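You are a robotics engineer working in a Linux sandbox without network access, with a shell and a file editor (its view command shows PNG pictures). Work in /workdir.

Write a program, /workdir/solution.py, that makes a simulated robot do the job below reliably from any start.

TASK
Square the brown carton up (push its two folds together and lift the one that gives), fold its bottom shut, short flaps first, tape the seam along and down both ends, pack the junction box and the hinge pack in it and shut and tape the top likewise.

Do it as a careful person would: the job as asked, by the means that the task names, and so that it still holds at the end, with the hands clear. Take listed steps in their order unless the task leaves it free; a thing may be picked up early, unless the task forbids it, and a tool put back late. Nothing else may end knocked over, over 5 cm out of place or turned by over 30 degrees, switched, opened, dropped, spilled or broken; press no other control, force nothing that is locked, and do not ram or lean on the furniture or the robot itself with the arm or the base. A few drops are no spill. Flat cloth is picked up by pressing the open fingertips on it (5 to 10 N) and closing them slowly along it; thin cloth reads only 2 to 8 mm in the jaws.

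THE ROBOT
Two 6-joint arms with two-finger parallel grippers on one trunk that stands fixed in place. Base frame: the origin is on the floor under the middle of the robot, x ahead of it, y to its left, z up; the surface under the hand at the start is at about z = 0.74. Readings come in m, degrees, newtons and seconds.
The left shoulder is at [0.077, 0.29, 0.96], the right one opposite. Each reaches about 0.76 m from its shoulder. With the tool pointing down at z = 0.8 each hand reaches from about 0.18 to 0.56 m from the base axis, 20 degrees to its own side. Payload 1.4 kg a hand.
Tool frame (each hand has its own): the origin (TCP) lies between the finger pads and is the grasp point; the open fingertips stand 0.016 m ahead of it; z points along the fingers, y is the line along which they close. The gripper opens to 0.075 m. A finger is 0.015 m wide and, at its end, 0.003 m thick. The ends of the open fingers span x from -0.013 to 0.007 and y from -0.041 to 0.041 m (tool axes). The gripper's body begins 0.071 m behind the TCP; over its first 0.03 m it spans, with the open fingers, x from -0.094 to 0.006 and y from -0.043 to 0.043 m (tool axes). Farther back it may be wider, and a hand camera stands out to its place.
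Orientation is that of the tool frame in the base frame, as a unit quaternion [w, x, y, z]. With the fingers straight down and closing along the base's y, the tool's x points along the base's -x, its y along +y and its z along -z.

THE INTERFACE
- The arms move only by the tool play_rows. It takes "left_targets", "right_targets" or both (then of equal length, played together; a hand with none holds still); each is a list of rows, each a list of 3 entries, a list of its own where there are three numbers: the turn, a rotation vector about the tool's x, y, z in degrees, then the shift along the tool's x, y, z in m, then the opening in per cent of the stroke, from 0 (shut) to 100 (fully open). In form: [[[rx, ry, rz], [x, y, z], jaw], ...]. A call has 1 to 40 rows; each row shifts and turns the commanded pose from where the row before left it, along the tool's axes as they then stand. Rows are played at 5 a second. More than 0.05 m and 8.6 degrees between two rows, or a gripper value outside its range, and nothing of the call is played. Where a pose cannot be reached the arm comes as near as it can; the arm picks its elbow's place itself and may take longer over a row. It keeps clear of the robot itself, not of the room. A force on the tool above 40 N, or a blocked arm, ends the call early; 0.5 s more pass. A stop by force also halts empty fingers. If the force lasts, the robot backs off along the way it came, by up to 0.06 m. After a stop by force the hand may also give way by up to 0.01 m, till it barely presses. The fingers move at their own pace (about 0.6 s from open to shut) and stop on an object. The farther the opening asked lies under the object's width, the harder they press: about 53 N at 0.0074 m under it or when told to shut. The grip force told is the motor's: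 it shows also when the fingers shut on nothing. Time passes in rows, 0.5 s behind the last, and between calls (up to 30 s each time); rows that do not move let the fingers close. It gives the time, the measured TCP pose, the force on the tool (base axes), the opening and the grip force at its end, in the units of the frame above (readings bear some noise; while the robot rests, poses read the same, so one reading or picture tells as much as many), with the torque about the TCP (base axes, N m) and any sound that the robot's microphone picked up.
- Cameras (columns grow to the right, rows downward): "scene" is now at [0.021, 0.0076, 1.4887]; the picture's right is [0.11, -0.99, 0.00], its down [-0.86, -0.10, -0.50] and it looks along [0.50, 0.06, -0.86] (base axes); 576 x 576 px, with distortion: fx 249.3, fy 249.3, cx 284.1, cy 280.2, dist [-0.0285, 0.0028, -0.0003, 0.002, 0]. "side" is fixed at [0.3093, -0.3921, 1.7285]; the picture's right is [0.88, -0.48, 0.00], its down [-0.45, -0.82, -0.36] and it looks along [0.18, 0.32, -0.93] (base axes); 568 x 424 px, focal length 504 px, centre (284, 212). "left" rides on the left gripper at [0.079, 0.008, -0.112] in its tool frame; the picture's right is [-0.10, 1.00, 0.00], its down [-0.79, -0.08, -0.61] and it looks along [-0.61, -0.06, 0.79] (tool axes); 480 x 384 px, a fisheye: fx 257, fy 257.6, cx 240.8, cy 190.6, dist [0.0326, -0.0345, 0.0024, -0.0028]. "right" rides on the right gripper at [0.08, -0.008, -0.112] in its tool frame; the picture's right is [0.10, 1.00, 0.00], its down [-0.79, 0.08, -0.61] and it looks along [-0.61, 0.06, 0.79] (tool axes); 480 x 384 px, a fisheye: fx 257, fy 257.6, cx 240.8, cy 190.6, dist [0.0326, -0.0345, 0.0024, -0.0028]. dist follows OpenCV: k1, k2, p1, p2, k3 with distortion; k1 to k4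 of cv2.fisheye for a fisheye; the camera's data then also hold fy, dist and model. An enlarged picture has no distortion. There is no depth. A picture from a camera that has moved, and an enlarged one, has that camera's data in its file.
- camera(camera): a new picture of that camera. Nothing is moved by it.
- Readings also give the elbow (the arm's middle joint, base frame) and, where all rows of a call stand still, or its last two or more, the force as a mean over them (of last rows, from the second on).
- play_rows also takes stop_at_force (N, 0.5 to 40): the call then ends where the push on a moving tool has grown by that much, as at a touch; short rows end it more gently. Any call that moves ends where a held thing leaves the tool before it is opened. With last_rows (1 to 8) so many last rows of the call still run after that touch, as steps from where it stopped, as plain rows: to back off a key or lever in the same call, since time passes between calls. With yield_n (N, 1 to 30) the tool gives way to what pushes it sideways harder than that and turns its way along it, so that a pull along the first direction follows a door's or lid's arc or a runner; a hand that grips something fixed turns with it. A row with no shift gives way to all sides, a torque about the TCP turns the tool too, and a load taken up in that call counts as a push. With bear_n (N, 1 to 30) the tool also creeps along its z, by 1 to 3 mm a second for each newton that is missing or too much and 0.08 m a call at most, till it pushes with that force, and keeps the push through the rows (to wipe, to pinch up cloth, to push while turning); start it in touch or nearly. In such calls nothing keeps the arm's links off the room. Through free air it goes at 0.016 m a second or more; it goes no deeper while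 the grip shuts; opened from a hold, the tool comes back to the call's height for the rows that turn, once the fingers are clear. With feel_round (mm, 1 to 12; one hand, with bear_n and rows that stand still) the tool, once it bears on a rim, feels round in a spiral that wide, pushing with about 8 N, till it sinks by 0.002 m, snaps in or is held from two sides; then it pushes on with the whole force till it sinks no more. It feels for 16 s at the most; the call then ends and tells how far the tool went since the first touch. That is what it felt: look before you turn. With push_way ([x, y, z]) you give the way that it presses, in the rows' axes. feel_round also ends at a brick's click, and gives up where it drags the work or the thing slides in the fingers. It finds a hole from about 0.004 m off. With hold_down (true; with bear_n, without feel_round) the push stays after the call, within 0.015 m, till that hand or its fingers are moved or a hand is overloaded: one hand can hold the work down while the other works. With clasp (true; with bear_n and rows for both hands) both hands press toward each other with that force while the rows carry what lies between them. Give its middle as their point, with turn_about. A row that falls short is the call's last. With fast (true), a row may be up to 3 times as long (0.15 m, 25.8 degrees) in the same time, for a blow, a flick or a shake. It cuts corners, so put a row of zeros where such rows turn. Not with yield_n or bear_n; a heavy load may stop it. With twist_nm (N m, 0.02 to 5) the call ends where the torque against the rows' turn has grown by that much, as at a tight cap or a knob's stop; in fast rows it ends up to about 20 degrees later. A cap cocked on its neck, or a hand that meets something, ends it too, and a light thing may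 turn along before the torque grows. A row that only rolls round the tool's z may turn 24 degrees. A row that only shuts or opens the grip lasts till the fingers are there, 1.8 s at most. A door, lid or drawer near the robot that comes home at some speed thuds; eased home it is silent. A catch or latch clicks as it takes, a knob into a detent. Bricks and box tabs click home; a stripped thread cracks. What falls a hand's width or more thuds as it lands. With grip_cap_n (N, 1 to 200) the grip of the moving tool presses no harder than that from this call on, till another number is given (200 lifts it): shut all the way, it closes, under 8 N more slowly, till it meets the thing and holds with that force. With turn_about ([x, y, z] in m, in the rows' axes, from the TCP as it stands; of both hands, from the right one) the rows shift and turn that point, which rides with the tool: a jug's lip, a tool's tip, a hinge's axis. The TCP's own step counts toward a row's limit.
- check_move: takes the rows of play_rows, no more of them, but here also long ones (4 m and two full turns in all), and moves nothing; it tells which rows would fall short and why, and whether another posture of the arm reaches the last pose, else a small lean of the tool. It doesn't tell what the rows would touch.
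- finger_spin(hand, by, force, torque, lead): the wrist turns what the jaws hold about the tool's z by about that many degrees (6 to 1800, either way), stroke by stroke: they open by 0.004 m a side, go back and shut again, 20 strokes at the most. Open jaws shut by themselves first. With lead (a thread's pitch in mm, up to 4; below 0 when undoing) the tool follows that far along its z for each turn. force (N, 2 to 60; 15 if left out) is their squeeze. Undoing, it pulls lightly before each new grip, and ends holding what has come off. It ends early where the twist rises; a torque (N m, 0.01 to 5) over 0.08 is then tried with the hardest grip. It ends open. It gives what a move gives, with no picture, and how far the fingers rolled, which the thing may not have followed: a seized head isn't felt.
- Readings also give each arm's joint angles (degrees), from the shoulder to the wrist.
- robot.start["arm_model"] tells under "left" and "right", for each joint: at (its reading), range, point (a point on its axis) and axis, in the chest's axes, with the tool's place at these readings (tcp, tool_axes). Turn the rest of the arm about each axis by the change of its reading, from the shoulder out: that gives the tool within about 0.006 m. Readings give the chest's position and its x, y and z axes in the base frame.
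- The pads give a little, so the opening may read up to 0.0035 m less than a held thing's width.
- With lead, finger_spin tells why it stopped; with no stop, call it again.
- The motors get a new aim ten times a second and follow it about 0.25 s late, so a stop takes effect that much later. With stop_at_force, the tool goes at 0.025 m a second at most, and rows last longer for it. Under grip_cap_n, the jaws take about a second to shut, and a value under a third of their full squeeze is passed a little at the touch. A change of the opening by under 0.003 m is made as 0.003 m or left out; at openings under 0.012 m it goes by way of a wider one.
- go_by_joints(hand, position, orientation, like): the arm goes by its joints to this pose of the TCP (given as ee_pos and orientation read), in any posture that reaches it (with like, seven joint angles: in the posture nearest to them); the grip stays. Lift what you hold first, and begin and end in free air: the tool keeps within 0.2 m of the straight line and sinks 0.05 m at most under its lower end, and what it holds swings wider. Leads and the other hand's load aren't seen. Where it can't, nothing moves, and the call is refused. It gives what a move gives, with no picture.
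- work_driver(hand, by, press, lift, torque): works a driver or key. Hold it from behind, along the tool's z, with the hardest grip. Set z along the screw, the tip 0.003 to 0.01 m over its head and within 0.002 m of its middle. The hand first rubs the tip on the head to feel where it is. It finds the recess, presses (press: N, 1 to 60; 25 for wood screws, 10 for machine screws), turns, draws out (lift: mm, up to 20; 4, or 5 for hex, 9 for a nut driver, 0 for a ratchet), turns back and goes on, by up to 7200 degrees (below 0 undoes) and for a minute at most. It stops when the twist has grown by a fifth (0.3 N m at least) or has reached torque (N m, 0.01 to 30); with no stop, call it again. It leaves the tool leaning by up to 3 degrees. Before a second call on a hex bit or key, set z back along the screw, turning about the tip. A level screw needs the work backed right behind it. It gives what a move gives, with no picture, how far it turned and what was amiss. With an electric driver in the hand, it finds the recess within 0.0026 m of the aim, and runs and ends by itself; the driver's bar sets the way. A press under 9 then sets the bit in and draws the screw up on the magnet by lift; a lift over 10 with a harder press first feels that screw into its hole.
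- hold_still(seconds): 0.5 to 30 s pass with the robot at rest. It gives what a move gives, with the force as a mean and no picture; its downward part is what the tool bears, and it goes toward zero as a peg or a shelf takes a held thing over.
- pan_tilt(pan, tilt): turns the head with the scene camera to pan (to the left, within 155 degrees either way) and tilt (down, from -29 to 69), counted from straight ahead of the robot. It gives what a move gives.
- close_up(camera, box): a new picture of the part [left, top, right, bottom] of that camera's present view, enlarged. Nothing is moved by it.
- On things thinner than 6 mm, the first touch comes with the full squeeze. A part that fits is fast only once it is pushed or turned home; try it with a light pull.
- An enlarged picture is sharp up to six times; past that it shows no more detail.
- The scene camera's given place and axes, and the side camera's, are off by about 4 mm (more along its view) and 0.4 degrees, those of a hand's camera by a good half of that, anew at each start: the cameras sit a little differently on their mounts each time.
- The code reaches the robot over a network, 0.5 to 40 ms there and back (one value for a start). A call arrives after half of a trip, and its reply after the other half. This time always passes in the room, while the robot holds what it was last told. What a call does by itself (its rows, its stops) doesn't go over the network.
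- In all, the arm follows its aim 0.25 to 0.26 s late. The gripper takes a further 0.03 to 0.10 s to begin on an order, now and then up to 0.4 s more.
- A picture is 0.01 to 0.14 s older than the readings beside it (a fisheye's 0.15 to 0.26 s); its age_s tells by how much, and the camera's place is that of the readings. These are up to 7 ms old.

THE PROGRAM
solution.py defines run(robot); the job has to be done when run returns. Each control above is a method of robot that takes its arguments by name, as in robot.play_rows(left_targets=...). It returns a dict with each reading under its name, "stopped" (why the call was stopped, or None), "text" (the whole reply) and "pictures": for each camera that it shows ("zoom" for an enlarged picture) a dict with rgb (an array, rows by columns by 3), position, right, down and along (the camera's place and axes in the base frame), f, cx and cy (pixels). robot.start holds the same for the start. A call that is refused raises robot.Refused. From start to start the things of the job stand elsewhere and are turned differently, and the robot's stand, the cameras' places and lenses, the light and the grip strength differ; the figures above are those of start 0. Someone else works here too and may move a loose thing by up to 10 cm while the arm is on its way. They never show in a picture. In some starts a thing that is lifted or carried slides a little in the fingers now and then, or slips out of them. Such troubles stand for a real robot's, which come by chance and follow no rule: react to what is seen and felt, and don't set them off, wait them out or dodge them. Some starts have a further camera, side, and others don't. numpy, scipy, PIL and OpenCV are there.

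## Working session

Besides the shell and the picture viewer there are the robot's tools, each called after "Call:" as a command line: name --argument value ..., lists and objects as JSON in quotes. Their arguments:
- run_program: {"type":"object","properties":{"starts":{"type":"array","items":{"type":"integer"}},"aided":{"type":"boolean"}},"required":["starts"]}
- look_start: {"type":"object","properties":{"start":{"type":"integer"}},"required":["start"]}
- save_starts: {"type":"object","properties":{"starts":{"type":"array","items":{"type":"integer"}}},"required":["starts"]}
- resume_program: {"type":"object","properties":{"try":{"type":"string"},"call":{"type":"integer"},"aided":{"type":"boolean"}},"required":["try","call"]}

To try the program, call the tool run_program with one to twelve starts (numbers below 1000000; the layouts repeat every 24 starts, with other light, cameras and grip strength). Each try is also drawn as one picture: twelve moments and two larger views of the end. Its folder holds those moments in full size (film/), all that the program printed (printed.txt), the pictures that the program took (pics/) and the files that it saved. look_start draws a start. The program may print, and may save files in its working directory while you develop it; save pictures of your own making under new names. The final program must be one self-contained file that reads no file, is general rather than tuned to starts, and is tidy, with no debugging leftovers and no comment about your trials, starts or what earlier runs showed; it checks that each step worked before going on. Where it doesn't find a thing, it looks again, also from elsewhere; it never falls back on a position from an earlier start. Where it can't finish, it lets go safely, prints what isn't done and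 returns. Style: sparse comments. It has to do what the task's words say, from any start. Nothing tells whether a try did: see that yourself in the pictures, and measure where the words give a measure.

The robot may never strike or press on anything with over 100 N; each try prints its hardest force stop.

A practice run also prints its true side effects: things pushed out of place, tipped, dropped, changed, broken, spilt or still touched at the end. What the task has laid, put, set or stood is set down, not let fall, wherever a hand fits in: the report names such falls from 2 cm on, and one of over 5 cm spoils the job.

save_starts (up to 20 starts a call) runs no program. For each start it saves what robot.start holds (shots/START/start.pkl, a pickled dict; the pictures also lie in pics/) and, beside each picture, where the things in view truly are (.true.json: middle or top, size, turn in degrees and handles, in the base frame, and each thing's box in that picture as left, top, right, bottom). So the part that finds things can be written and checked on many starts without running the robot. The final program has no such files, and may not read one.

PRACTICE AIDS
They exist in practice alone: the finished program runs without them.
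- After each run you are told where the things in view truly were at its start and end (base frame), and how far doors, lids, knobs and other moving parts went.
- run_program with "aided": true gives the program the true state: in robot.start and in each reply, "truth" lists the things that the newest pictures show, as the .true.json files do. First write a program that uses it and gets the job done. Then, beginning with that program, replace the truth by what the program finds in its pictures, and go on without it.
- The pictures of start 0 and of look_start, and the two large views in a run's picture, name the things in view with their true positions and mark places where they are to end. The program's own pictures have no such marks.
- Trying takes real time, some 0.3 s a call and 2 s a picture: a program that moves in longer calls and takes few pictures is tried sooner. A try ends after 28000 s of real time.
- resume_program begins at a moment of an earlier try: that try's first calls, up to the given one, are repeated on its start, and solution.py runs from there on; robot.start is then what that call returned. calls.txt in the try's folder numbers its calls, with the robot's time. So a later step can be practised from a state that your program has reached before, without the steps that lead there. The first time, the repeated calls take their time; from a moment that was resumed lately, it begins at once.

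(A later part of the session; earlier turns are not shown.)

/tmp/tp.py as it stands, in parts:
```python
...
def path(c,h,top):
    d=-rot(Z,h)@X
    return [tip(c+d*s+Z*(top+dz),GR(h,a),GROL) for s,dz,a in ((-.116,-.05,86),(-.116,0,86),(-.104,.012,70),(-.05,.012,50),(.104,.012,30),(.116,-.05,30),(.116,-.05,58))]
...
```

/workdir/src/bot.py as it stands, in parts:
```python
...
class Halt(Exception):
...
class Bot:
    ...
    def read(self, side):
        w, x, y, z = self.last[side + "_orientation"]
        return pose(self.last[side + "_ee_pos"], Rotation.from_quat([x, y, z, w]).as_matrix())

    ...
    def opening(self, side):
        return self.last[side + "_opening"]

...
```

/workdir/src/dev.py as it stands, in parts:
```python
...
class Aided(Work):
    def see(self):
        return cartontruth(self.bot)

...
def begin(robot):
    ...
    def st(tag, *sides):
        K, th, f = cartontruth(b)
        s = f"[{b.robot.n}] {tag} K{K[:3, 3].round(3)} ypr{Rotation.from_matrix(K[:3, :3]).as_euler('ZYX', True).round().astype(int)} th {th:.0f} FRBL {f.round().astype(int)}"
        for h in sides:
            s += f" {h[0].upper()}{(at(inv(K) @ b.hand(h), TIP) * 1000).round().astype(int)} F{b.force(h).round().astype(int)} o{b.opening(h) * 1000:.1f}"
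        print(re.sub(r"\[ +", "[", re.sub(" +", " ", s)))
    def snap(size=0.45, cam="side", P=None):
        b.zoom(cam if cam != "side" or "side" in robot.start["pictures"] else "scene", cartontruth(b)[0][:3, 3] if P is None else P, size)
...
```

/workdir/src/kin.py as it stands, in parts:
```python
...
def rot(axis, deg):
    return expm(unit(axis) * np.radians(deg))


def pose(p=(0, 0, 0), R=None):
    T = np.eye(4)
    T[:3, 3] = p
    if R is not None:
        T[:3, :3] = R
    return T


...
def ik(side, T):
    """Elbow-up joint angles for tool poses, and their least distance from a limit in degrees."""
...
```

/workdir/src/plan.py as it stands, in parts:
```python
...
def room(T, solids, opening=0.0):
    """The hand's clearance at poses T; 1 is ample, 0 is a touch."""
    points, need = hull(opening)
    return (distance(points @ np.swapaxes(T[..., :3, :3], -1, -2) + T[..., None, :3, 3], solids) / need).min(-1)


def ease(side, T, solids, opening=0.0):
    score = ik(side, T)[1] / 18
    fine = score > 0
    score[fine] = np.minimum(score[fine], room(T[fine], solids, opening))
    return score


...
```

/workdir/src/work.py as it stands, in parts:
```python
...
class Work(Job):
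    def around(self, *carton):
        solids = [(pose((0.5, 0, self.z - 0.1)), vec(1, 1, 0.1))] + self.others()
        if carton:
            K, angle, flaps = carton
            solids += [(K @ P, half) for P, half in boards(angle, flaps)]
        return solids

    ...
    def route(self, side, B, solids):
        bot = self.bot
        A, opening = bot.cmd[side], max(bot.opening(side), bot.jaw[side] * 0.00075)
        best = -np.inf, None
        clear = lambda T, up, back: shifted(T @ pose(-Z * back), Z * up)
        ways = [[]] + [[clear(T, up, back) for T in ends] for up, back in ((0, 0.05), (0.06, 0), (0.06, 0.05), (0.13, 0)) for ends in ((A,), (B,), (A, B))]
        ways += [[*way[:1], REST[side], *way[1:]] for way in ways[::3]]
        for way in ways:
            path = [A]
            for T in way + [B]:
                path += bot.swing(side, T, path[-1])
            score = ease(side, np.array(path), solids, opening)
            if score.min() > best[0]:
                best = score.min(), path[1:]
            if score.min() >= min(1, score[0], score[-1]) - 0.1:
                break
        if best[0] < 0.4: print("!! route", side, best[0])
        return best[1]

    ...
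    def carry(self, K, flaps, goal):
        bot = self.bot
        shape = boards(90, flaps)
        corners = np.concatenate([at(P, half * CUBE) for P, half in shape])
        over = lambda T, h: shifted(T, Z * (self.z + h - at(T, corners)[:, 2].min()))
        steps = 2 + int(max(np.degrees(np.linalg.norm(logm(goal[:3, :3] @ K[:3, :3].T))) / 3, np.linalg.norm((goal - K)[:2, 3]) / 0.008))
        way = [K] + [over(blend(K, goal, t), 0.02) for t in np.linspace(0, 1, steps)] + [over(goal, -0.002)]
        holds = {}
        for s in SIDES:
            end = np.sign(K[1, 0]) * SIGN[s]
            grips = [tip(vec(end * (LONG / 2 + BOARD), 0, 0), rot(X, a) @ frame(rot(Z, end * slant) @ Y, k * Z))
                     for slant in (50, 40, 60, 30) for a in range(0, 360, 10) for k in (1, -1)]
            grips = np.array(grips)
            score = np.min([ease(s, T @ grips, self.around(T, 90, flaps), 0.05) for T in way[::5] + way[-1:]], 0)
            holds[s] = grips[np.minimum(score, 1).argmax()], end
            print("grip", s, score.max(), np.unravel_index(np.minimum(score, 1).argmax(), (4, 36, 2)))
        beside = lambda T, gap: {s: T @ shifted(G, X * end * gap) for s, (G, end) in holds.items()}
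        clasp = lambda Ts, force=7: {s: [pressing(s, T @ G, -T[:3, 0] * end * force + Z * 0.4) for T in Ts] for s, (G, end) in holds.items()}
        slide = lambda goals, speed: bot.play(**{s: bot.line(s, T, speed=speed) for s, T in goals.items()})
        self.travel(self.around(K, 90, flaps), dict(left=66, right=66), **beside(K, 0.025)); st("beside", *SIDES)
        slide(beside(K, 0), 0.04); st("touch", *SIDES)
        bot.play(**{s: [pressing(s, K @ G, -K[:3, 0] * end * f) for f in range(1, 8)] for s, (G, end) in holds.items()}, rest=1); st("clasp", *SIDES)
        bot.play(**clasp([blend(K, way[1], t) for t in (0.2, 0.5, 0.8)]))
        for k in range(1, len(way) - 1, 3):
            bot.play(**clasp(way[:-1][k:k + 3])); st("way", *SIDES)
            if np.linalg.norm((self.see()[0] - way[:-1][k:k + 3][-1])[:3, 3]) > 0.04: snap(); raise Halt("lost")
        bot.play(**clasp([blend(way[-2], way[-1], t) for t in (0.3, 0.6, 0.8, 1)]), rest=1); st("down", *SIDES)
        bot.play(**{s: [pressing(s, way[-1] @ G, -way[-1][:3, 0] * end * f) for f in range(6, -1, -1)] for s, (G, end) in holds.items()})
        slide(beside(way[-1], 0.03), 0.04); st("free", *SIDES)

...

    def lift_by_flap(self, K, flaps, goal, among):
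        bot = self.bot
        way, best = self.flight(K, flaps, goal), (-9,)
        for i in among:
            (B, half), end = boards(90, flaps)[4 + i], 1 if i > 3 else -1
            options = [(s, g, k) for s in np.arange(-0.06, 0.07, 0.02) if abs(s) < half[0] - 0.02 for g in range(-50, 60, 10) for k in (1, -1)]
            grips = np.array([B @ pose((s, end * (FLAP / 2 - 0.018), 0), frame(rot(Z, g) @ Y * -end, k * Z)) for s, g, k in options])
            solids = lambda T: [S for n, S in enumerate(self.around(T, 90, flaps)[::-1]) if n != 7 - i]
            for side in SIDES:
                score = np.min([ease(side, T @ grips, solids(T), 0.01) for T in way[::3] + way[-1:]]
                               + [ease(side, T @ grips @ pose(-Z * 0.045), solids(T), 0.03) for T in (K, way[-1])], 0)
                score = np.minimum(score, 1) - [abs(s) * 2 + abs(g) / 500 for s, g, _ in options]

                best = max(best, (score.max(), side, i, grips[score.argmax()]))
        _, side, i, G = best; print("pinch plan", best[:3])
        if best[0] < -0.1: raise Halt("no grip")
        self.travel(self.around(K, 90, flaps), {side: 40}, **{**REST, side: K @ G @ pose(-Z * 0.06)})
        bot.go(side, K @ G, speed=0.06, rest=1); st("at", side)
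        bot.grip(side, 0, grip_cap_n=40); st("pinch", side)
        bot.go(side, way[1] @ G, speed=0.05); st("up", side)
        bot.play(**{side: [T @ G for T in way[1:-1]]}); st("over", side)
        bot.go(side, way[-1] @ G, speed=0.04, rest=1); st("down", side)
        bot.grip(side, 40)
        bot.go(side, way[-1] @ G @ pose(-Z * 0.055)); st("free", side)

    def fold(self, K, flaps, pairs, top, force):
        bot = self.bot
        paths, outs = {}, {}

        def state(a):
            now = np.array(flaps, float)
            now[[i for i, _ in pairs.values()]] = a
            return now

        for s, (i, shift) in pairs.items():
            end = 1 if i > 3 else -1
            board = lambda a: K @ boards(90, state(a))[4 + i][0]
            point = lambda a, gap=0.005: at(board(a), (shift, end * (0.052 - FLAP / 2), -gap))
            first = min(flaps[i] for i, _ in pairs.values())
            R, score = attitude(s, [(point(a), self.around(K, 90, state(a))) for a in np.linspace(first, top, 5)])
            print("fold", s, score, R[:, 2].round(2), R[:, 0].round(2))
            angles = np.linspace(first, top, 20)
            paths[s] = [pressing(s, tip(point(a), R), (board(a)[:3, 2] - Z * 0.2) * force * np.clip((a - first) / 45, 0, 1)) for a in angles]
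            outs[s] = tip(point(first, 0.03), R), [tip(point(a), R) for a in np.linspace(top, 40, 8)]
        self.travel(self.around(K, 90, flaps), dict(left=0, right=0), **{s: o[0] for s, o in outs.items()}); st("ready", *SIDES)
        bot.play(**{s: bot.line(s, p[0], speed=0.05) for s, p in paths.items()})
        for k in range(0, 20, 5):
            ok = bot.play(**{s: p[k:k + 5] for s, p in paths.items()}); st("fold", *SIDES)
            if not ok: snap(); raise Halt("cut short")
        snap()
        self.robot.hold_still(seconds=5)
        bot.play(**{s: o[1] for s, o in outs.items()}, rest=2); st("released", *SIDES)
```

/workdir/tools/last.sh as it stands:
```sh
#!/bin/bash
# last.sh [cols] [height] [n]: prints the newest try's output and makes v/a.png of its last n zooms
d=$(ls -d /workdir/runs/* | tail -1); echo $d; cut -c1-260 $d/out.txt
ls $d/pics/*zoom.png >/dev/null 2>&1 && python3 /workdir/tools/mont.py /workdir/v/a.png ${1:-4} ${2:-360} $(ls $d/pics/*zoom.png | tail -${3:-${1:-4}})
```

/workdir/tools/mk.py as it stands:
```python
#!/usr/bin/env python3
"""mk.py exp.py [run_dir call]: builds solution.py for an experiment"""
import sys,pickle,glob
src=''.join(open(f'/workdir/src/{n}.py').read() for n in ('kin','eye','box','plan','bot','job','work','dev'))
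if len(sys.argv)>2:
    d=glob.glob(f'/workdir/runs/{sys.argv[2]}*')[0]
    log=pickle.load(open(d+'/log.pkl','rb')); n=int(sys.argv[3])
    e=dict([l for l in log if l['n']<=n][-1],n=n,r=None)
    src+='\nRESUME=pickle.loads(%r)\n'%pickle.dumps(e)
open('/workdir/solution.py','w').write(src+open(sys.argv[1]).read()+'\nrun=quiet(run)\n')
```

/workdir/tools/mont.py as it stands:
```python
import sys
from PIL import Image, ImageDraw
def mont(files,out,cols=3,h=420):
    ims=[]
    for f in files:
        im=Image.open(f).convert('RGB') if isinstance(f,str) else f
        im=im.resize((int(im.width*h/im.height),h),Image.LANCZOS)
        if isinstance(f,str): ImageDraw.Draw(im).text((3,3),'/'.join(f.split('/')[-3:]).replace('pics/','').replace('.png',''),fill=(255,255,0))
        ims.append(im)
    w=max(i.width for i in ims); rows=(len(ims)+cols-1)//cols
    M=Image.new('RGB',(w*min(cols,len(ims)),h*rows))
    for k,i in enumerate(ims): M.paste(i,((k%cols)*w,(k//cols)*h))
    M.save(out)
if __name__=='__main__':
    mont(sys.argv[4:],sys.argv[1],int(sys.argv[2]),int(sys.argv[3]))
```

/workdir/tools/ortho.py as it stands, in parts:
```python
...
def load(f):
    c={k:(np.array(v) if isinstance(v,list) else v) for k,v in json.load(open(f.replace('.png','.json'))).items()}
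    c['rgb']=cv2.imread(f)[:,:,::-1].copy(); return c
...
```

Call:
resume_program --try "048_start10" --call 71 --aided true

```text
start 10: the program ran to its end; ended at 188 s after 25 calls; force stops 0; side effects: carton is still touched; picture: runs/049_start10/film.png
truly, at the start (base frame, m): brown carton middle [0.485, -0.015, 0.75], turned -84.0 degrees; junction box middle [0.399, 0.188, 0.769], turned -84.0 degrees; brown carton inside top [0.446, -0.019, 0.822], turned -84.0 degrees; hinge pack middle [0.544, 0.283, 0.765], turned 23.0 degrees; brown carton right bottom flap middle [0.425, -0.192, 0.753], turned to -0.0 degrees (shut 90.0, open 0.0); red tape gun middle [0.555, -0.399, 0.777], turned 6.0 degrees; brown carton back bottom flap middle [0.418, -0.162, 0.759], turned to 0.0 degrees (shut 90.0, open 0.0); brown carton back wall middle [0.499, -0.154, 0.759], turned to 178.0 degrees (shut 90.0, open 0.0)
truly, at the end (base frame, m): brown carton middle [0.588, -0.034, 0.907], turned -54.0 degrees; junction box middle [0.392, 0.347, 0.769], turned -85.0 degrees; brown carton inside top [0.654, 0.013, 0.915], turned -54.0 degrees; hinge pack middle [0.544, 0.283, 0.765], turned 23.0 degrees; brown carton left bottom flap middle [0.62, 0.078, 0.952], turned to 1.3 degrees (shut 90.0, open 0.0); brown carton front bottom flap middle [0.614, -0.016, 0.982], turned to 0.1 degrees (shut 90.0, open 0.0); brown carton left wall middle [0.595, 0.061, 0.881], turned to 66.0 degrees (shut 90.0, open 0.0); brown carton front top flap middle [0.562, -0.053, 0.832], turned to -1.3 degrees (shut 90.0, open 0.0); brown carton right wall middle [0.713, -0.105, 0.881], turned to 66.0 degrees (shut 90.0, open 0.0); brown carton right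 bottom flap middle [0.737, -0.087, 0.953], turned to 0.7 degrees (shut 90.0, open 0.0); brown carton back wall middle [0.72, -0.01, 0.856], turned to 114.0 degrees (shut 90.0, open 0.0); brown carton left top flap middle [0.571, 0.044, 0.809], turned to -1.2 degrees (shut 90.0, open 0.0); brown carton back bottom flap middle [0.747, 0.01, 0.93], turned to -3.9 degrees (shut 90.0, open 0.0); brown carton right top flap middle [0.688, -0.122, 0.81], turned to 0.7 degrees (shut 90.0, open 0.0); brown carton back top flap middle [0.693, -0.029, 0.781], turned to 1.7 degrees (shut 90.0, open 0.0); leaflet middle [0.831, -0.04, 0.881], turned -84.0 degrees
truly, parts that move: brown carton right bottom flap turns from 90 (shut) to 0 (open) degrees: -0 at the start, -1 to 4.5 on the way, 0.7 at the end; brown carton back bottom flap turns from 90 (shut) to 0 (open) degrees: 0 at the start, -9.9 to 2.2 on the way, -3.9 at the end; brown carton back wall turns from 90 (shut) to 0 (open) degrees: 178 at the start, 89.6 to 178 on the way, 114 at the end; brown carton left wall turns from 90 (shut) to 0 (open) degrees: 90.4 at the start, 34.2 to 90.4 on the way, 66 at the end; brown carton left bottom flap turns from 90 (shut) to 0 (open) degrees: 0 at the start, 0 to 2.5 on the way, 1.3 at the end; brown carton left top flap turns from 90 (shut) to 0 (open) degrees: -1.2 at the start, -1.2 to -1.2 on the way, -1.2 at the end; brown carton right wall turns from 90 (shut) to 0 (open) degrees: 90.4 at the start, 34.2 to 90.4 on the way, 66 at the end; brown carton right top flap turns from 90 (shut) to 0 (open) degrees: 1.1 at the start, 0.7 to 1.1 on the way, 0.7 at the end
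```

```bash
cd /workdir && tools/last.sh 3 400 3
```

```text
/workdir/runs/049_start10
[73] touch K[0.513 -0.025 0.891] ypr[-99 6 -64] th 77 FRBL [1 -1 -4 0 8 1 -1 -1] L[-14 -91 -85] F[-3 3 0] o0.0
!! limit right -11.8 [ -9.  50. -48. 100. -49.  84.]
[74] off K[0.581 -0.008 0.865] ypr[-102 0 -90] th 77 FRBL [1 -1 -4 0 8 1 0 -1]
[75] push K[0.581 -0.008 0.865] ypr[-102 0 -90] th 77 FRBL [1 -1 -4 0 8 1 0 -1] L[23 -88 -101] F[-4 2 -1] o0.0
pinch plan (np.float64(0.9199999999999999), 'right', 1)
!! route right -0.65777051386406
[78] at K[0.619 0.027 0.865] ypr[-94 0 -90] th 65 FRBL [1 4 -4 0 8 1 4 -1] R[131 -117 -28] F[-4 -2 5] o29.4
[79] pinch K[0.622 0.024 0.865] ypr[-95 0 -90] th 67 FRBL [1 0 -4 0 8 1 1 -1] R[131 -94 -30] F[-2 -1 2] o0.0
[80] up K[0.622 0.024 0.865] ypr[-95 0 -90] th 67 FRBL [1 0 -4 0 8 1 1 -1] R[137 -105 -40] F[-5 -2 -2] o0.0
[81] over K[0.622 0.024 0.865] ypr[-95 0 -90] th 67 FRBL [1 0 -4 0 8 1 1 -1] R[200 -103 -172] F[2 2 1] o0.0
[82] down K[0.622 0.024 0.865] ypr[-95 0 -90] th 67 FRBL [1 0 -4 0 8 1 1 -1] R[200 -81 -174] F[0 0 1] o0.0
[84] free K[0.622 0.024 0.865] ypr[-95 0 -90] th 67 FRBL [1 0 -4 0 8 1 1 -1] R[197 -125 -206] F[-1 -1 -2] o30.1
fold left -0.07948788275288428 [ 0.43 -0.75 -0.5 ] [-0.88 -0.22 -0.43]
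fold right 0.15963203836740916 [ 0.59  0.63 -0.5 ] [-0.54 -0.15 -0.83]
[87] ready K[0.622 0.024 0.865] ypr[-95 0 -90] th 67 FRBL [1 0 -4 0 0 1 1 -1] L[-133 -92 0] F[-6 0 -2] o0.0 R[135 -92 2] F[-3 -1 -2] o0.0
[89] fold K[0.617 0.066 0.865] ypr[-63 0 -91] th 50 FRBL [0 2 -4 2 0 1 1 -1] L[-29 -72 18] F[3 1 0] o0.0 R[99 -81 -65] F[-5 -2 0] o0.0
[90] fold K[0.605 0.084 0.865] ypr[-58 0 -90] th 34 FRBL [0 1 -4 2 -1 1 0 -1] L[6 -46 9] F[2 0 3] o0.0 R[99 -50 -66] F[0 -1 4] o0.0
[91] fold K[0.606 0.069 0.866] ypr[-55 0 -94] th 42 FRBL [0 1 -4 1 -1 1 1 -1] L[-8 -11 17] F[1 0 2] o0.0 R[80 13 -71] F[0 0 1] o0.0
[92] fold K[0.62 0.055 0.867] ypr[-63 0 -93] th 54 FRBL [0 1 -4 1 -1 1 1 -1] L[-41 17 23] F[0 0 1] o0.0 R[92 36 -71] F[-1 0 2] o0.0
[95] released K[0.642 0.004 0.879] ypr[-54 0 -113] th 66 FRBL [0 1 -4 1 -1 1 2 -1] L[-84 -70 16] F[0 0 -2] o0.0 R[29 -34 -71] F[0 1 -2] o0.0
```

View /workdir/v/a.png

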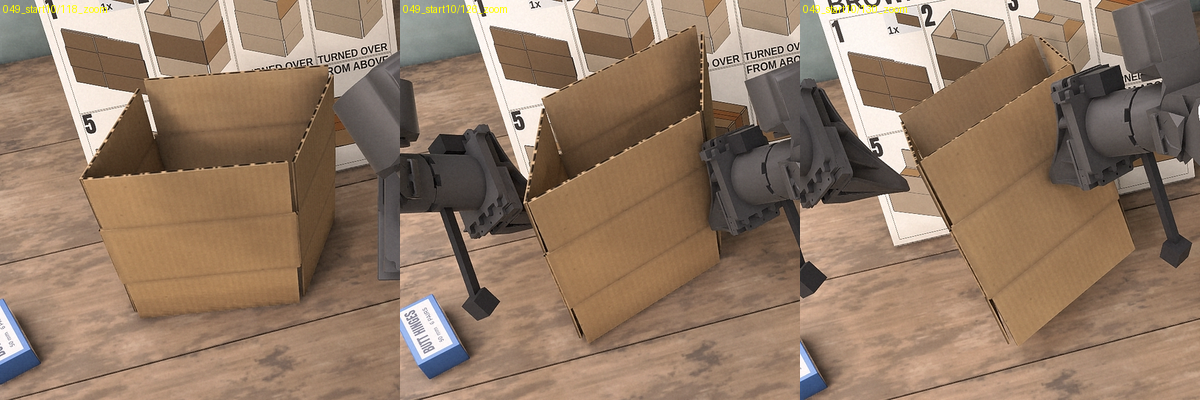

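```bash
cd /workdir && cat exp/e25.py exp/e26.py; for r in 042 043 044; do echo == $r; cut -c1-170 runs/$r*/out.txt | sed 's/FRBL \[[^]]*\]//' | head -32; done
```

```text
def run(robot):
    b,j=begin(robot)
    for name,a,slant,k in (("flat cam-in",-30,50,1),("above cam-in",-60,40,1),("above bulge-in",-60,65,-1)):
      for jaw in (66,0):
        for F in (4,10):
            K,th,f=j.see()
            G={s:tip(vec(e*(LONG/2+BOARD),0,0.01),rot(X,a)@frame(rot(Z,e*(slant if e>0 else 50))@Y,(k if e>0 else -1)*Z)) for s,e in (("left",-1),("right",1))}
            U=K[:3,0]
            b.play(**{s:b.swing(s,shifted(K@G[s],-U*SIGN[s]*0.02)) for s in SIDES},jaws=dict(left=jaw,right=jaw),rest=2)
            b.play(**{s:[shifted(K@G[s],-U*SIGN[s]*g) for g in (0.012,0.005)]+[pressing(s,K@G[s],U*SIGN[s]*F*t) for t in (0,.25,.5,.75,1)] for s in SIDES})
            out=f"{name} jaw {jaw} F {F} m {[round(float(ik(s,K@G[s])[1])) for s in SIDES]}"
            for hs in ((0.005,0.01,0.015,0.02,0.025),(0.02,0.01,0)):
                z0={s:b.hand(s)[2,3] for s in SIDES}
                b.play(**{s:[pressing(s,shifted(K@G[s],Z*h),U*SIGN[s]*F+Z*0.5) for h in hs] for s in SIDES},rest=2)
                K1,th,f=j.see(); W=boards(th,f)
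                if hs[-1]: out+=" hands %s walls %s th %d F %s %s"%([round((b.hand(s)[2,3]-z0[s])*1000) for s in SIDES],[round(((K1@W[i][0])[2,3]-j.z-0.0735)*1000) for i in (3,1)],th,b.force("left").round(),b.force("right").round())
            print(out)
            b.play(**{s:[pressing(s,K@G[s],U*SIGN[s]*F*t) for t in (.6,.3,0)]+[shifted(K@G[s],-U*SIGN[s]*g) for g in (0.01,0.03)] for s in SIDES},rest=1)
    st("end")

def run(robot):
    b,j=begin(robot)
    C,yaw,*_=j.flat(); p0=at(C,(0.08,-0.01,0.012)); h=heading(p0-BASE["right"]); side=rot(Z,h)@Y
    cases=[("vertical shut",down(h,3),0,TIP),("vertical open",down(h,3),40,TIP),("straight corner",down(h,35),0,vec(.006,0,.016)),("straight corner open",down(h,35),40,vec(.006,0,.016)),
           ("outer edge",down(h+90,30,h),0,vec(0,.003,.016)),("outer edge open",down(h+90,30,h),40,vec(0,.018,.016)),("skew",down(h+40,30,h),0,vec(.006,.003,.016))]
    for name,R,jaw,pt in cases:
        out=name+" m%d"%ik("right",tip(p0,R,pt))[1]
        for where,N in (("c",4),("c",12),("t",12)):
            p=p0 if where=="c" else vec(0.36,-0.1,j.z)
            j.move(right=tip(p+Z*0.025,R,pt),jaws=dict(right=jaw)); K0=j.see()[0]
            b.play(right=[tip(p+Z*g,R,pt) for g in (.015,.007,0)]+[pressing("right",tip(p,R,pt),-Z*N*t,pt) for t in (.3,.6,1)]+[pressing("right",tip(p+side*d,R,pt),-Z*N,pt) for d in np.arange(0,0.031,0.005)])
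            F1=b.force("right"); d1=(at(b.hand("right"),pt)-p)@side; c1=(at(j.see()[0],(0.08,0,-0.07))-at(K0,(0.08,0,-0.07)))@side
            b.play(right=[pressing("right",tip(p+side*d,R,pt),-Z*N,pt) for d in np.arange(0.03,-0.001,-0.005)]+[pressing("right",tip(p,R,pt),-Z*N*t,pt) for t in (.6,.3,0)]+[tip(p+Z*0.025,R,pt)])
            out+=f" | {where}{N}: tip {d1*1000:.0f} carton {c1*1000:.0f} Ft {F1@side:.1f} N {F1[2]:.0f}"
        print(out)
== 042
[98] jaw K[0.509 -0.02 0.822] ypr[-113 0 0] th 90  L[-103 -4 -8] F[6 7 -1] o49.9 R[101 3 0] F[-4 -8 -1] o49.3
[99] h0.005 K[0.506 -0.021 0.822] ypr[-114 0 0] th 90  L[-103 -4 -7] F[6 6 -4] o49.9 R[100 0 0] F[-2 -6 -4] o49.3
[100] h0.01 K[0.505 -0.023 0.825] ypr[-114 2 0] th 93  L[-106 -4 -8] F[5 6 -3] o49.9 R[97 0 7] F[-1 -6 -3] o49.3
[101] h0.02 K[0.503 -0.027 0.831] ypr[-115 5 0] th 96  L[-110 -4 -8] F[6 5 -3] o49.9 R[91 0 16] F[-2 -6 -3] o49.3
[102] h0.03 K[0.501 -0.031 0.836] ypr[-115 9 0] th 100  L[-114 -4 -9] F[6 6 -3] o49.9 R[84 0 27] F[-2 -6 -3] o49.3
[103] h0.04 K[0.499 -0.035 0.841] ypr[-115 12 0] th 103  L[-118 -3 -10] F[6 6 -2] o49.9 R[76 1 35] F[-1 -6 -3] o49.3
[104] h0.04 K[0.499 -0.035 0.841] ypr[-115 12 0] th 103  L[-118 -3 -10] F[6 5 -2] o49.9 R[76 0 35] F[-1 -6 -3] o49.3
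[105] h0.02 K[0.501 -0.034 0.84 ] ypr[-116 11 0] th 103  L[-118 -3 -12] F[0 8 4] o49.9 R[79 2 19] F[-4 -7 2] o49.3
[106] h0 K[0.505 -0.025 0.83 ] ypr[-116 5 0] th 96  L[-110 -3 -9] F[0 8 2] o49.9 R[92 1 0] F[-5 -8 3] o49.3
[107] jaw K[0.51 -0.019 0.824] ypr[-116 1 0] th 91  L[-104 -3 2] F[0 8 2] o0.0 R[99 2 3] F[-4 -7 2] o0.0
[108] h0.005 K[0.509 -0.018 0.822] ypr[-114 0 0] th 88  L[-101 -3 2] F[6 5 -3] o0.0 R[103 -3 0] F[-2 -7 -3] o0.0
[109] h0.01 K[0.507 -0.017 0.822] ypr[-114 0 0] th 88  L[-101 -3 2] F[7 6 -3] o0.0 R[103 -3 2] F[-2 -7 -4] o0.0
[110] h0.02 K[0.506 -0.017 0.829] ypr[-115 0 -1] th 88  L[-100 -3 2] F[6 6 -4] o0.0 R[103 -2 5] F[-4 -7 -4] o0.0
[111] h0.03 K[0.507 -0.017 0.839] ypr[-114 0 -1] th 88  L[-101 -3 2] F[6 7 -3] o0.0 R[104 -2 4] F[-2 -7 -4] o0.0
[112] h0.04 K[0.507 -0.017 0.849] ypr[-114 0 -1] th 88  L[-100 -3 2] F[8 8 -4] o0.0 R[104 -2 4] F[-2 -7 -4] o0.0
[113] h0.04 K[0.507 -0.017 0.849] ypr[-114 0 -1] th 88  L[-100 -3 2] F[7 7 -3] o0.0 R[104 -2 4] F[-2 -7 -4] o0.0
[114] h0.02 K[0.479 -0.067 0.855] ypr[-116 19 -4] th 131  L[-124 -2 -53] F[-2 2 2] o0.0 R[33 1 7] F[-2 -2 3] o0.0
[115] h0 K[0.48 -0.065 0.849] ypr[-115 17 0] th 133  L[-117 -6 -63] F[-2 3 2] o0.0 R[30 2 5] F[-2 -1 4] o0.0
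== 043
flat cam-in jaw 66 F 4 m [24, 7] hands [29, 19] walls [0, 0] th 89 F [ 6.  4. -2.] [-0. -4. -3.]
flat cam-in jaw 66 F 10 m [24, 7] hands [29, 19] walls [0, 0] th 90 F [ 8. 10. -2.] [ -3. -10.  -3.]
flat cam-in jaw 0 F 4 m [23, 6] hands [26, 23] walls [0, 0] th 90 F [ 5.  4. -2.] [-0. -4. -3.]
flat cam-in jaw 0 F 10 m [23, 7] hands [23, 27] walls [0, 127] th 38 F [ 3.  0. -2.] [ 1. -1. -3.]
!! limit left -15.8 [ -1.  79. -59.  72.  56. -49.]
!! limit right -8.7 [ 16.  25.  50. -32. -13. 127.]
!! limit right -10.6 [ 20.  26.  46. -34. -13. 129.]
!! limit right -10.6 [ 20.  21.  45. -28. -13. 129.]
!! limit right -10.6 [ 20.  26.  46. -34. -13. 129.]
above cam-in jaw 66 F 4 m [-10, -11] hands [18, 29] walls [-4, 74] th 47 F [ 4.  1. -2.] [-1. -1. -2.]
!! limit left -18.8 [ -0.  80. -59.  74.  56. -48.]
!! limit right -7.7 [ 15.  24.  52. -33. -14. 126.]
!! limit right -1.8 [ 19.  34.  30. -26. -26. 120.]
!! limit right -1.9 [ 19.  29.  29. -21. -26. 120.]
!! limit right -1.9 [ 19.  33.  30. -26. -26. 120.]
above cam-in jaw 66 F 10 m [6, -2] hands [30, 26] walls [-4, 127] th 30 F [ 2.  1. -1.] [-0. -1. -3.]
!! limit left -2.0 [  3.  79. -59.  65.  56. -58.]
above cam-in jaw 0 F 4 m [17, 4] hands [31, 19] walls [-6, 44] th 51 F [ 2.  1. -2.] [-0. -1. -3.]
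!! limit left -1.4 [ 12.  79. -59.  67.  56. -56.]
!! limit right -0.7 [ 26.  46.   6. -13. -27. 119.]
!! limit right -0.8 [ 26.  42.   5. -10. -27. 119.]
!! limit right -0.8 [ 26.  46.   6. -14. -27. 119.]
above cam-in jaw 0 F 10 m [4, -1] hands [31, 20] walls [-6, 103] th 28 F [ 3.  2. -2.] [-0. -1. -3.]
!! limit left -4.2 [ 13.  79. -59.  68.  56. -54.]
above bulge-in jaw 66 F 4 m [23, 37] hands [29, 6] walls [0, 3] th 83 F [-0.  4. -2.] [-0. -5. -3.]
above bulge-in jaw 66 F 10 m [32, 26] hands [50, 33] walls [-4, 76] th 43 F [-1.  7. -1.] [ 2. -8. -2.]
above bulge-in jaw 0 F 4 m [34, 17] hands [30, 10] walls [0, 0] th 86 F [-1.  3. -2.] [ 0. -5. -2.]
above bulge-in jaw 0 F 10 m [35, 12] hands [47, 40] walls [-6, 93] th 35 F [ 0.  3. -1.] [ 0. -4.  0.]
[151] end K[0.595 0.206 0.822] ypr[-86 0 0] th 69 
== 044
vertical shut m12 | c4: tip 15 carton 7 Ft -2.6 N 4 | c12: tip 6 carton 0 Ft -3.9 N 13 | t12: tip 5 carton 0 Ft -4.1 N 15
vertical open m12 | c4: tip 16 carton 10 Ft -4.2 N 6 | c12: tip 8 carton 0 Ft -4.8 N 14 | t12: tip 3 carton 0 Ft -6.3 N 16
straight corner m65 | c4: tip 19 carton 13 Ft -3.2 N 6 | c12: tip 6 carton -0 Ft -4.0 N 15 | t12: tip 2 carton -0 Ft -4.9 N 21
straight corner open m65 | c4: tip 20 carton 15 Ft -2.8 N 6 | c12: tip 9 carton 0 Ft -3.8 N 17 | t12: tip 1 carton -0 Ft -5.5 N 23
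outer edge m33 | c4: tip 19 carton 8 Ft -3.6 N 5 | c12: tip 3 carton -0 Ft -5.0 N 12 | t12: tip 1 carton -0 Ft -6.5 N 12
outer edge open m33 | c4: tip 19 carton 8 Ft -3.6 N 6 | c12: tip 3 carton 0 Ft -5.1 N 12 | t12: tip 1 carton -0 Ft -6.0 N 14
skew m69 | c4: tip 17 carton 9 Ft -2.3 N 5 | c12: tip 4 carton -0 Ft -5.5 N 13 | t12: tip 3 carton -0 Ft -5.8 N 14
```

```bash
cd /workdir && python3 - <<'E'
s=open('src/work.py').read()
a=s.index("    def lift_by_flap("); b=s.index("    def fold(")
t=s[a:b].replace("def lift_by_flap(self, K, flaps,","def lift_by_flap(self, K, angle, flaps,").replace("90, flaps","angle, flaps")
t=t.replace('''st("pinch", side)\n''','''st("pinch", side)\n        if bot.opening(side) < 0.001: raise Halt("missed")\n''')
s=s[:a]+t+s[b:]
s=s.replace('''            score = ease(side, np.array(path), solids, opening)
            if score.min() > best[0]:
                best = score.min(), path[1:]
            if score.min() >= min(1, score[0], score[-1]) - 0.1:
                break
        if best[0] < 0.4: print("!! route", side, best[0])''','''            loss = 0.0
            for weight, score in ((1, room(np.array(path), solids, opening)), (0.3, ik(side, np.array(path))[1] / 8)):
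                loss += weight * max(0, min(1, score[0], score[-1]) - score.min())
            if -loss > best[0]:
                best = -loss, path[1:]
            if loss < 0.1:
                break
        if best[0] < -0.4: print("!! route", side, best[0])''')
s=s.replace('''            if not ok: snap(); raise Halt("cut short")''','''            if not ok or abs(self.see()[1] - 90) > 15: snap(); raise Halt("cut short")''')
open('src/work.py','w').write(s)
E
cat > exp/e29.py <<'E'

def run(robot):
    b,j=begin(robot)
    K,th,f=j.see()
    j.lift_by_flap(K,th,f,pose((0.44,-0.04,0),rot(Z,-95)@rot(X,-90)),range(4))
    snap()
    K,th,f=j.see()
    if K[2,1]>-0.98: return
    j.fold(K,f,dict(left=(3,0),right=(1,0)),125,4)
    snap()
E
python3 tools/mk.py exp/e29.py 049 76
```

```text
(no output)
```

Call:
resume_program --try "049_start10" --call 76 --aided true

```text
start 10: the program ran to its end; ended at 178 s after 14 calls; force stops 0; side effects: carton left bottom is still touched; carton right bottom is still touched; picture: runs/050_start10/film.png
truly, at the start (base frame, m): brown carton middle [0.485, -0.015, 0.75], turned -84.0 degrees; junction box middle [0.399, 0.188, 0.769], turned -84.0 degrees; brown carton inside top [0.446, -0.019, 0.822], turned -84.0 degrees; hinge pack middle [0.544, 0.283, 0.765], turned 23.0 degrees; brown carton right bottom flap middle [0.425, -0.192, 0.753], turned to -0.0 degrees (shut 90.0, open 0.0); red tape gun middle [0.555, -0.399, 0.777], turned 6.0 degrees; brown carton back bottom flap middle [0.418, -0.162, 0.759], turned to 0.0 degrees (shut 90.0, open 0.0); brown carton back wall middle [0.499, -0.154, 0.759], turned to 178.0 degrees (shut 90.0, open 0.0)
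truly, at the end (base frame, m): brown carton middle [0.404, -0.04, 0.865], turned -80.0 degrees; junction box middle [0.392, 0.347, 0.769], turned -85.0 degrees; brown carton inside top [0.474, -0.027, 0.904], turned -80.0 degrees; hinge pack middle [0.544, 0.283, 0.765], turned 23.0 degrees; brown carton left bottom flap middle [0.453, 0.033, 0.942], turned to 12.1 degrees (shut 90.0, open 0.0); brown carton right bottom flap middle [0.493, -0.151, 0.941], turned to 14.1 degrees (shut 90.0, open 0.0); brown carton front bottom flap middle [0.402, -0.041, 0.946], turned to -3.2 degrees (shut 90.0, open 0.0); brown carton left wall middle [0.455, 0.041, 0.865], turned to 63.0 degrees (shut 90.0, open 0.0); brown carton right wall middle [0.49, -0.16, 0.865], turned to 63.0 degrees (shut 90.0, open 0.0); brown carton back bottom flap middle [0.544, -0.079, 0.946], turned to -4.2 degrees (shut 90.0, open 0.0); brown carton back wall middle [0.542, -0.079, 0.865], turned to 117.0 degrees (shut 90.0, open 0.0); brown carton left top flap middle [0.455, 0.041, 0.787], turned to -1.2 degrees (shut 90.0, open 0.0); brown carton right top flap middle [0.49, -0.159, 0.787], turned to 1.1 degrees (shut 90.0, open 0.0); brown carton front top flap middle [0.404, -0.04, 0.784], turned to -0.1 degrees (shut 90.0, open 0.0); brown carton back top flap middle [0.541, -0.079, 0.784], turned to 0.8 degrees (shut 90.0, open 0.0); red tape gun middle [0.555, -0.399, 0.777], turned 6.0 degrees
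truly, parts that move: brown carton right bottom flap turns from 90 (shut) to 0 (open) degrees: -0 at the start, -4.2 to 14.1 on the way, 14.1 at the end; brown carton back bottom flap turns from 90 (shut) to 0 (open) degrees: 0 at the start, -4.2 to 0 on the way, -4.2 at the end; brown carton back wall turns from 90 (shut) to 0 (open) degrees: 178 at the start, 100.5 to 178 on the way, 117 at the end; brown carton right wall turns from 90 (shut) to 0 (open) degrees: 77.8 at the start, 63 to 79.5 on the way, 63 at the end; brown carton front bottom flap turns from 90 (shut) to 0 (open) degrees: 1.3 at the start, -3.2 to 1.3 on the way, -3.2 at the end; brown carton left bottom flap turns from 90 (shut) to 0 (open) degrees: 0 at the start, 0 to 12.1 on the way, 12.1 at the end; brown carton right top flap turns from 90 (shut) to 0 (open) degrees: 1.1 at the start, 1.1 to 1.1 on the way, 1.1 at the end; brown carton back top flap turns from 90 (shut) to 0 (open) degrees: -1.1 at the start, -1.1 to 0.8 on the way, 0.8 at the end
```

```bash
cd /workdir && tools/last.sh 3 400 3
```

```text
/workdir/runs/050_start10
pinch plan (np.float64(0.8999999999999999), 'right', 1)
[78] at K[0.581 -0.007 0.865] ypr[-102 0 -90] th 77 FRBL [1 -1 -4 0 1 1 0 -1] R[122 -85 10] F[-5 -2 -1] o29.4
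[79] pinch K[0.58 -0.009 0.865] ypr[-102 0 -90] th 77 FRBL [1 -1 -4 0 1 1 0 -1] R[118 -84 11] F[-4 -2 0] o2.6
[80] up K[0.572 -0.016 0.872] ypr[-102 -5 -92] th 77 FRBL [1 -4 -4 0 1 1 0 -1] R[121 -85 10] F[-4 -1 -2] o2.6
[81] over K[0.439 -0.053 0.873] ypr[-97 -5 -92] th 80 FRBL [1 -4 -4 0 1 1 0 -1] R[117 -83 10] F[3 2 -1] o2.6
[82] down K[0.441 -0.048 0.865] ypr[-97 0 -90] th 79 FRBL [1 0 -4 0 1 1 1 -1] R[114 -82 11] F[0 0 3] o2.6
[84] free K[0.441 -0.048 0.865] ypr[-97 0 -90] th 79 FRBL [1 0 -4 0 1 1 1 -1] R[103 -119 -28] F[0 -1 -3] o29.4
fold left 0.5917973312022414 [ 0.05 -0.34 -0.94] [ 0.01  0.94 -0.34]
fold right 0.5680229670554273 [ 0.    0.5  -0.87] [-0.26 -0.84 -0.48]
[87] ready K[0.441 -0.048 0.865] ypr[-97 0 -90] th 79 FRBL [1 0 -4 0 1 1 1 -1] L[-132 -94 -4] F[-5 1 -3] o0.0 R[133 -94 -1] F[-4 2 -2] o0.0
[89] fold K[0.474 -0.027 0.865] ypr[-80 0 -90] th 63 FRBL [-3 14 -4 12 0 1 1 -1] L[-66 -96 -14] F[-4 6 0] o0.0 R[95 -90 -61] F[-3 -4 -1] o0.0
Traceback (most recent call last):
  File "solution.py", line 772, in run
    fn(robot)
    ~~^^^^^^^
  File "solution.py", line 859, in run
    j.fold(K,f,dict(left=(3,0),right=(1,0)),125,4)
    ~~~~~~^^^^^^^^^^^^^^^^^^^^^^^^^^^^^^^^^^^^^^^^
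  File "solution.py", line 671, in fold
    if not ok or abs(self.see()[1] - 90) > 15: snap(); raise Halt("cut short")
                                                       ^^^^^^^^^^^^^^^^^^^^^^^
<run_path>.Halt: cut short
```

View /workdir/v/a.png

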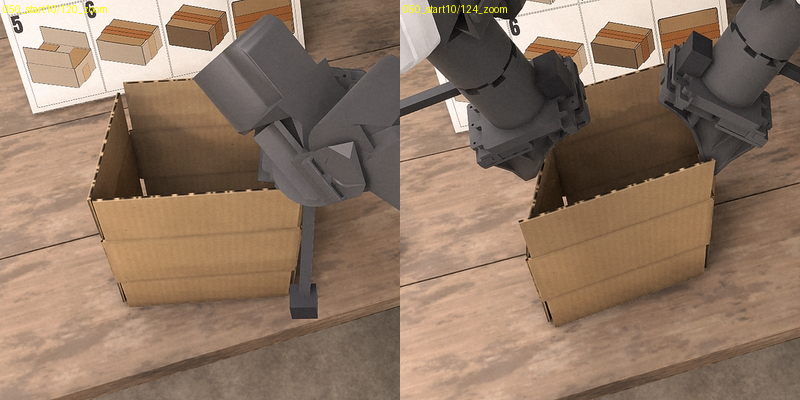

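```bash
cd /workdir && python3 - <<'E'
import json,glob
for s in range(24):
    T={}
    for f in glob.glob(f'shots/{s}/pics/*.true.json'):
        d=json.load(open(f))
        for t in (d if isinstance(d,list) else d.get('things',d)): T[t['name']]=t
    c=T.get('brown carton inside'); g=T.get('red tape gun'); j=T.get('junction box'); h=T.get('hinge pack'); l=T.get('leaflet')
    r=lambda t,k='centre': None if t is None else [round(v,2) for v in t[k][:2]]+[round(t['yaw'])]
    print(s,'side' if glob.glob(f'shots/{s}/pics/*side.png') else '    ','C',r(c,'top'),'J',r(j),'H',r(h),'G',g and [round(v,2) for v in g['handles'][0][:2]]+[round(g['yaw'])],'L',r(l))
E
ls exp; grep -l "junction" exp/*.py | tail -3
```

```text
0 side C [0.42, -0.11, -97] J [0.46, 0.15, 44] H [0.56, 0.11, 101] G [0.39, -0.45, -24] L None
1 side C [0.58, -0.22, -9] J [0.5, 0.09, 120] H [0.62, 0.17, -166] G None L None
2 side C [0.41, -0.11, -91] J [0.46, 0.09, -3] H [0.57, 0.05, 57] G [0.33, -0.53, 11] L [0.76, -0.24, -103]
3 side C [0.48, -0.13, -80] J [0.49, 0.12, 33] H [0.59, 0.16, -89] G [0.47, -0.5, -12] L None
4 side C [0.46, -0.1, -59] J [0.41, 0.2, -165] H [0.58, 0.19, -120] G [0.46, -0.37, -9] L None
5 side C [0.41, -0.13, -101] J [0.48, 0.09, 159] H [0.63, 0.1, -151] G [0.34, -0.54, -1] L None
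6 side C [0.5, -0.21, -124] J [0.56, -0.0, -119] H [0.67, -0.05, -93] G None L None
7 side C [0.45, -0.27, -92] J [0.45, -0.06, 105] H [0.61, -0.02, 84] G None L None
8 side C [0.39, 0.09, -33] J [0.34, 0.32, -11] H [0.44, 0.36, -83] G None L None
9 side C [0.46, -0.03, -104] J [0.47, 0.14, 92] H [0.57, 0.19, -95] G [0.43, -0.5, 9] L None
10 side C [0.45, -0.02, -84] J [0.4, 0.19, -84] H [0.54, 0.28, 23] G [0.46, -0.43, 6] L None
11 side C [0.32, -0.23, -115] J [0.44, 0.07, -9] H [0.55, 0.01, 42] G [0.28, -0.58, -24] L [0.7, -0.28, -107]
12 side C [0.51, -0.16, -120] J [0.51, 0.02, -85] H [0.65, 0.1, 86] G [0.42, -0.52, 1] L None
13 side C [0.47, -0.19, -68] J [0.41, 0.08, -131] H [0.59, 0.08, -113] G None L None
14 side C [0.45, -0.17, -112] J [0.37, 0.15, -108] H [0.49, 0.15, 26] G [0.45, -0.56, 20] L [0.72, -0.05, -80]
15 side C [0.43, -0.15, -87] J [0.49, 0.12, 64] H [0.61, 0.14, 145] G [0.35, -0.5, -13] L None
16 side C [0.48, -0.31, -68] J [0.54, -0.06, 119] H [0.7, -0.04, 114] G None L None
17 side C [0.46, -0.15, -88] J [0.43, 0.15, 65] H [0.57, 0.17, 31] G [0.42, -0.56, 24] L [0.71, -0.13, -85]
18 side C [0.31, -0.11, -71] J [0.33, 0.09, 3] H [0.48, 0.09, 113] G [0.22, -0.51, 1] L [0.66, -0.2, -95]
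19 side C [0.36, -0.02, -95] J [0.36, 0.21, -91] H [0.48, 0.17, 53] G [0.42, -0.52, 30] L None
20 side C [0.51, -0.11, -121] J [0.5, 0.09, 63] H [0.68, 0.09, -127] G [0.36, -0.54, -14] L None
21 side C [0.38, -0.06, -122] J [0.34, 0.14, 1] H [0.48, 0.15, 95] G [0.35, -0.49, -24] L [0.67, -0.1, -93]
22 side C [0.4, -0.17, -38] J [0.47, 0.18, 28] H [0.61, 0.17, -123] G [0.32, -0.48, 1] L None
23 side C [0.41, -0.18, -75] J [0.51, 0.0, -160] H [0.62, -0.04, -118] G None L [0.76, -0.27, -96]
e1.py
e10.py
e11.py
e12.py
e13.py
e14.py
e15.py
e16.py
e17.py
e18.py
e19.py
e2.py
e20.py
e21.py
e22.py
e23.py
e24.py
e25.py
e26.py
e27.py
e28.py
e29.py
e3.py
e4.py
e5.py
e6.py
e7.py
e8.py
e9.py
exp/e18.py
```

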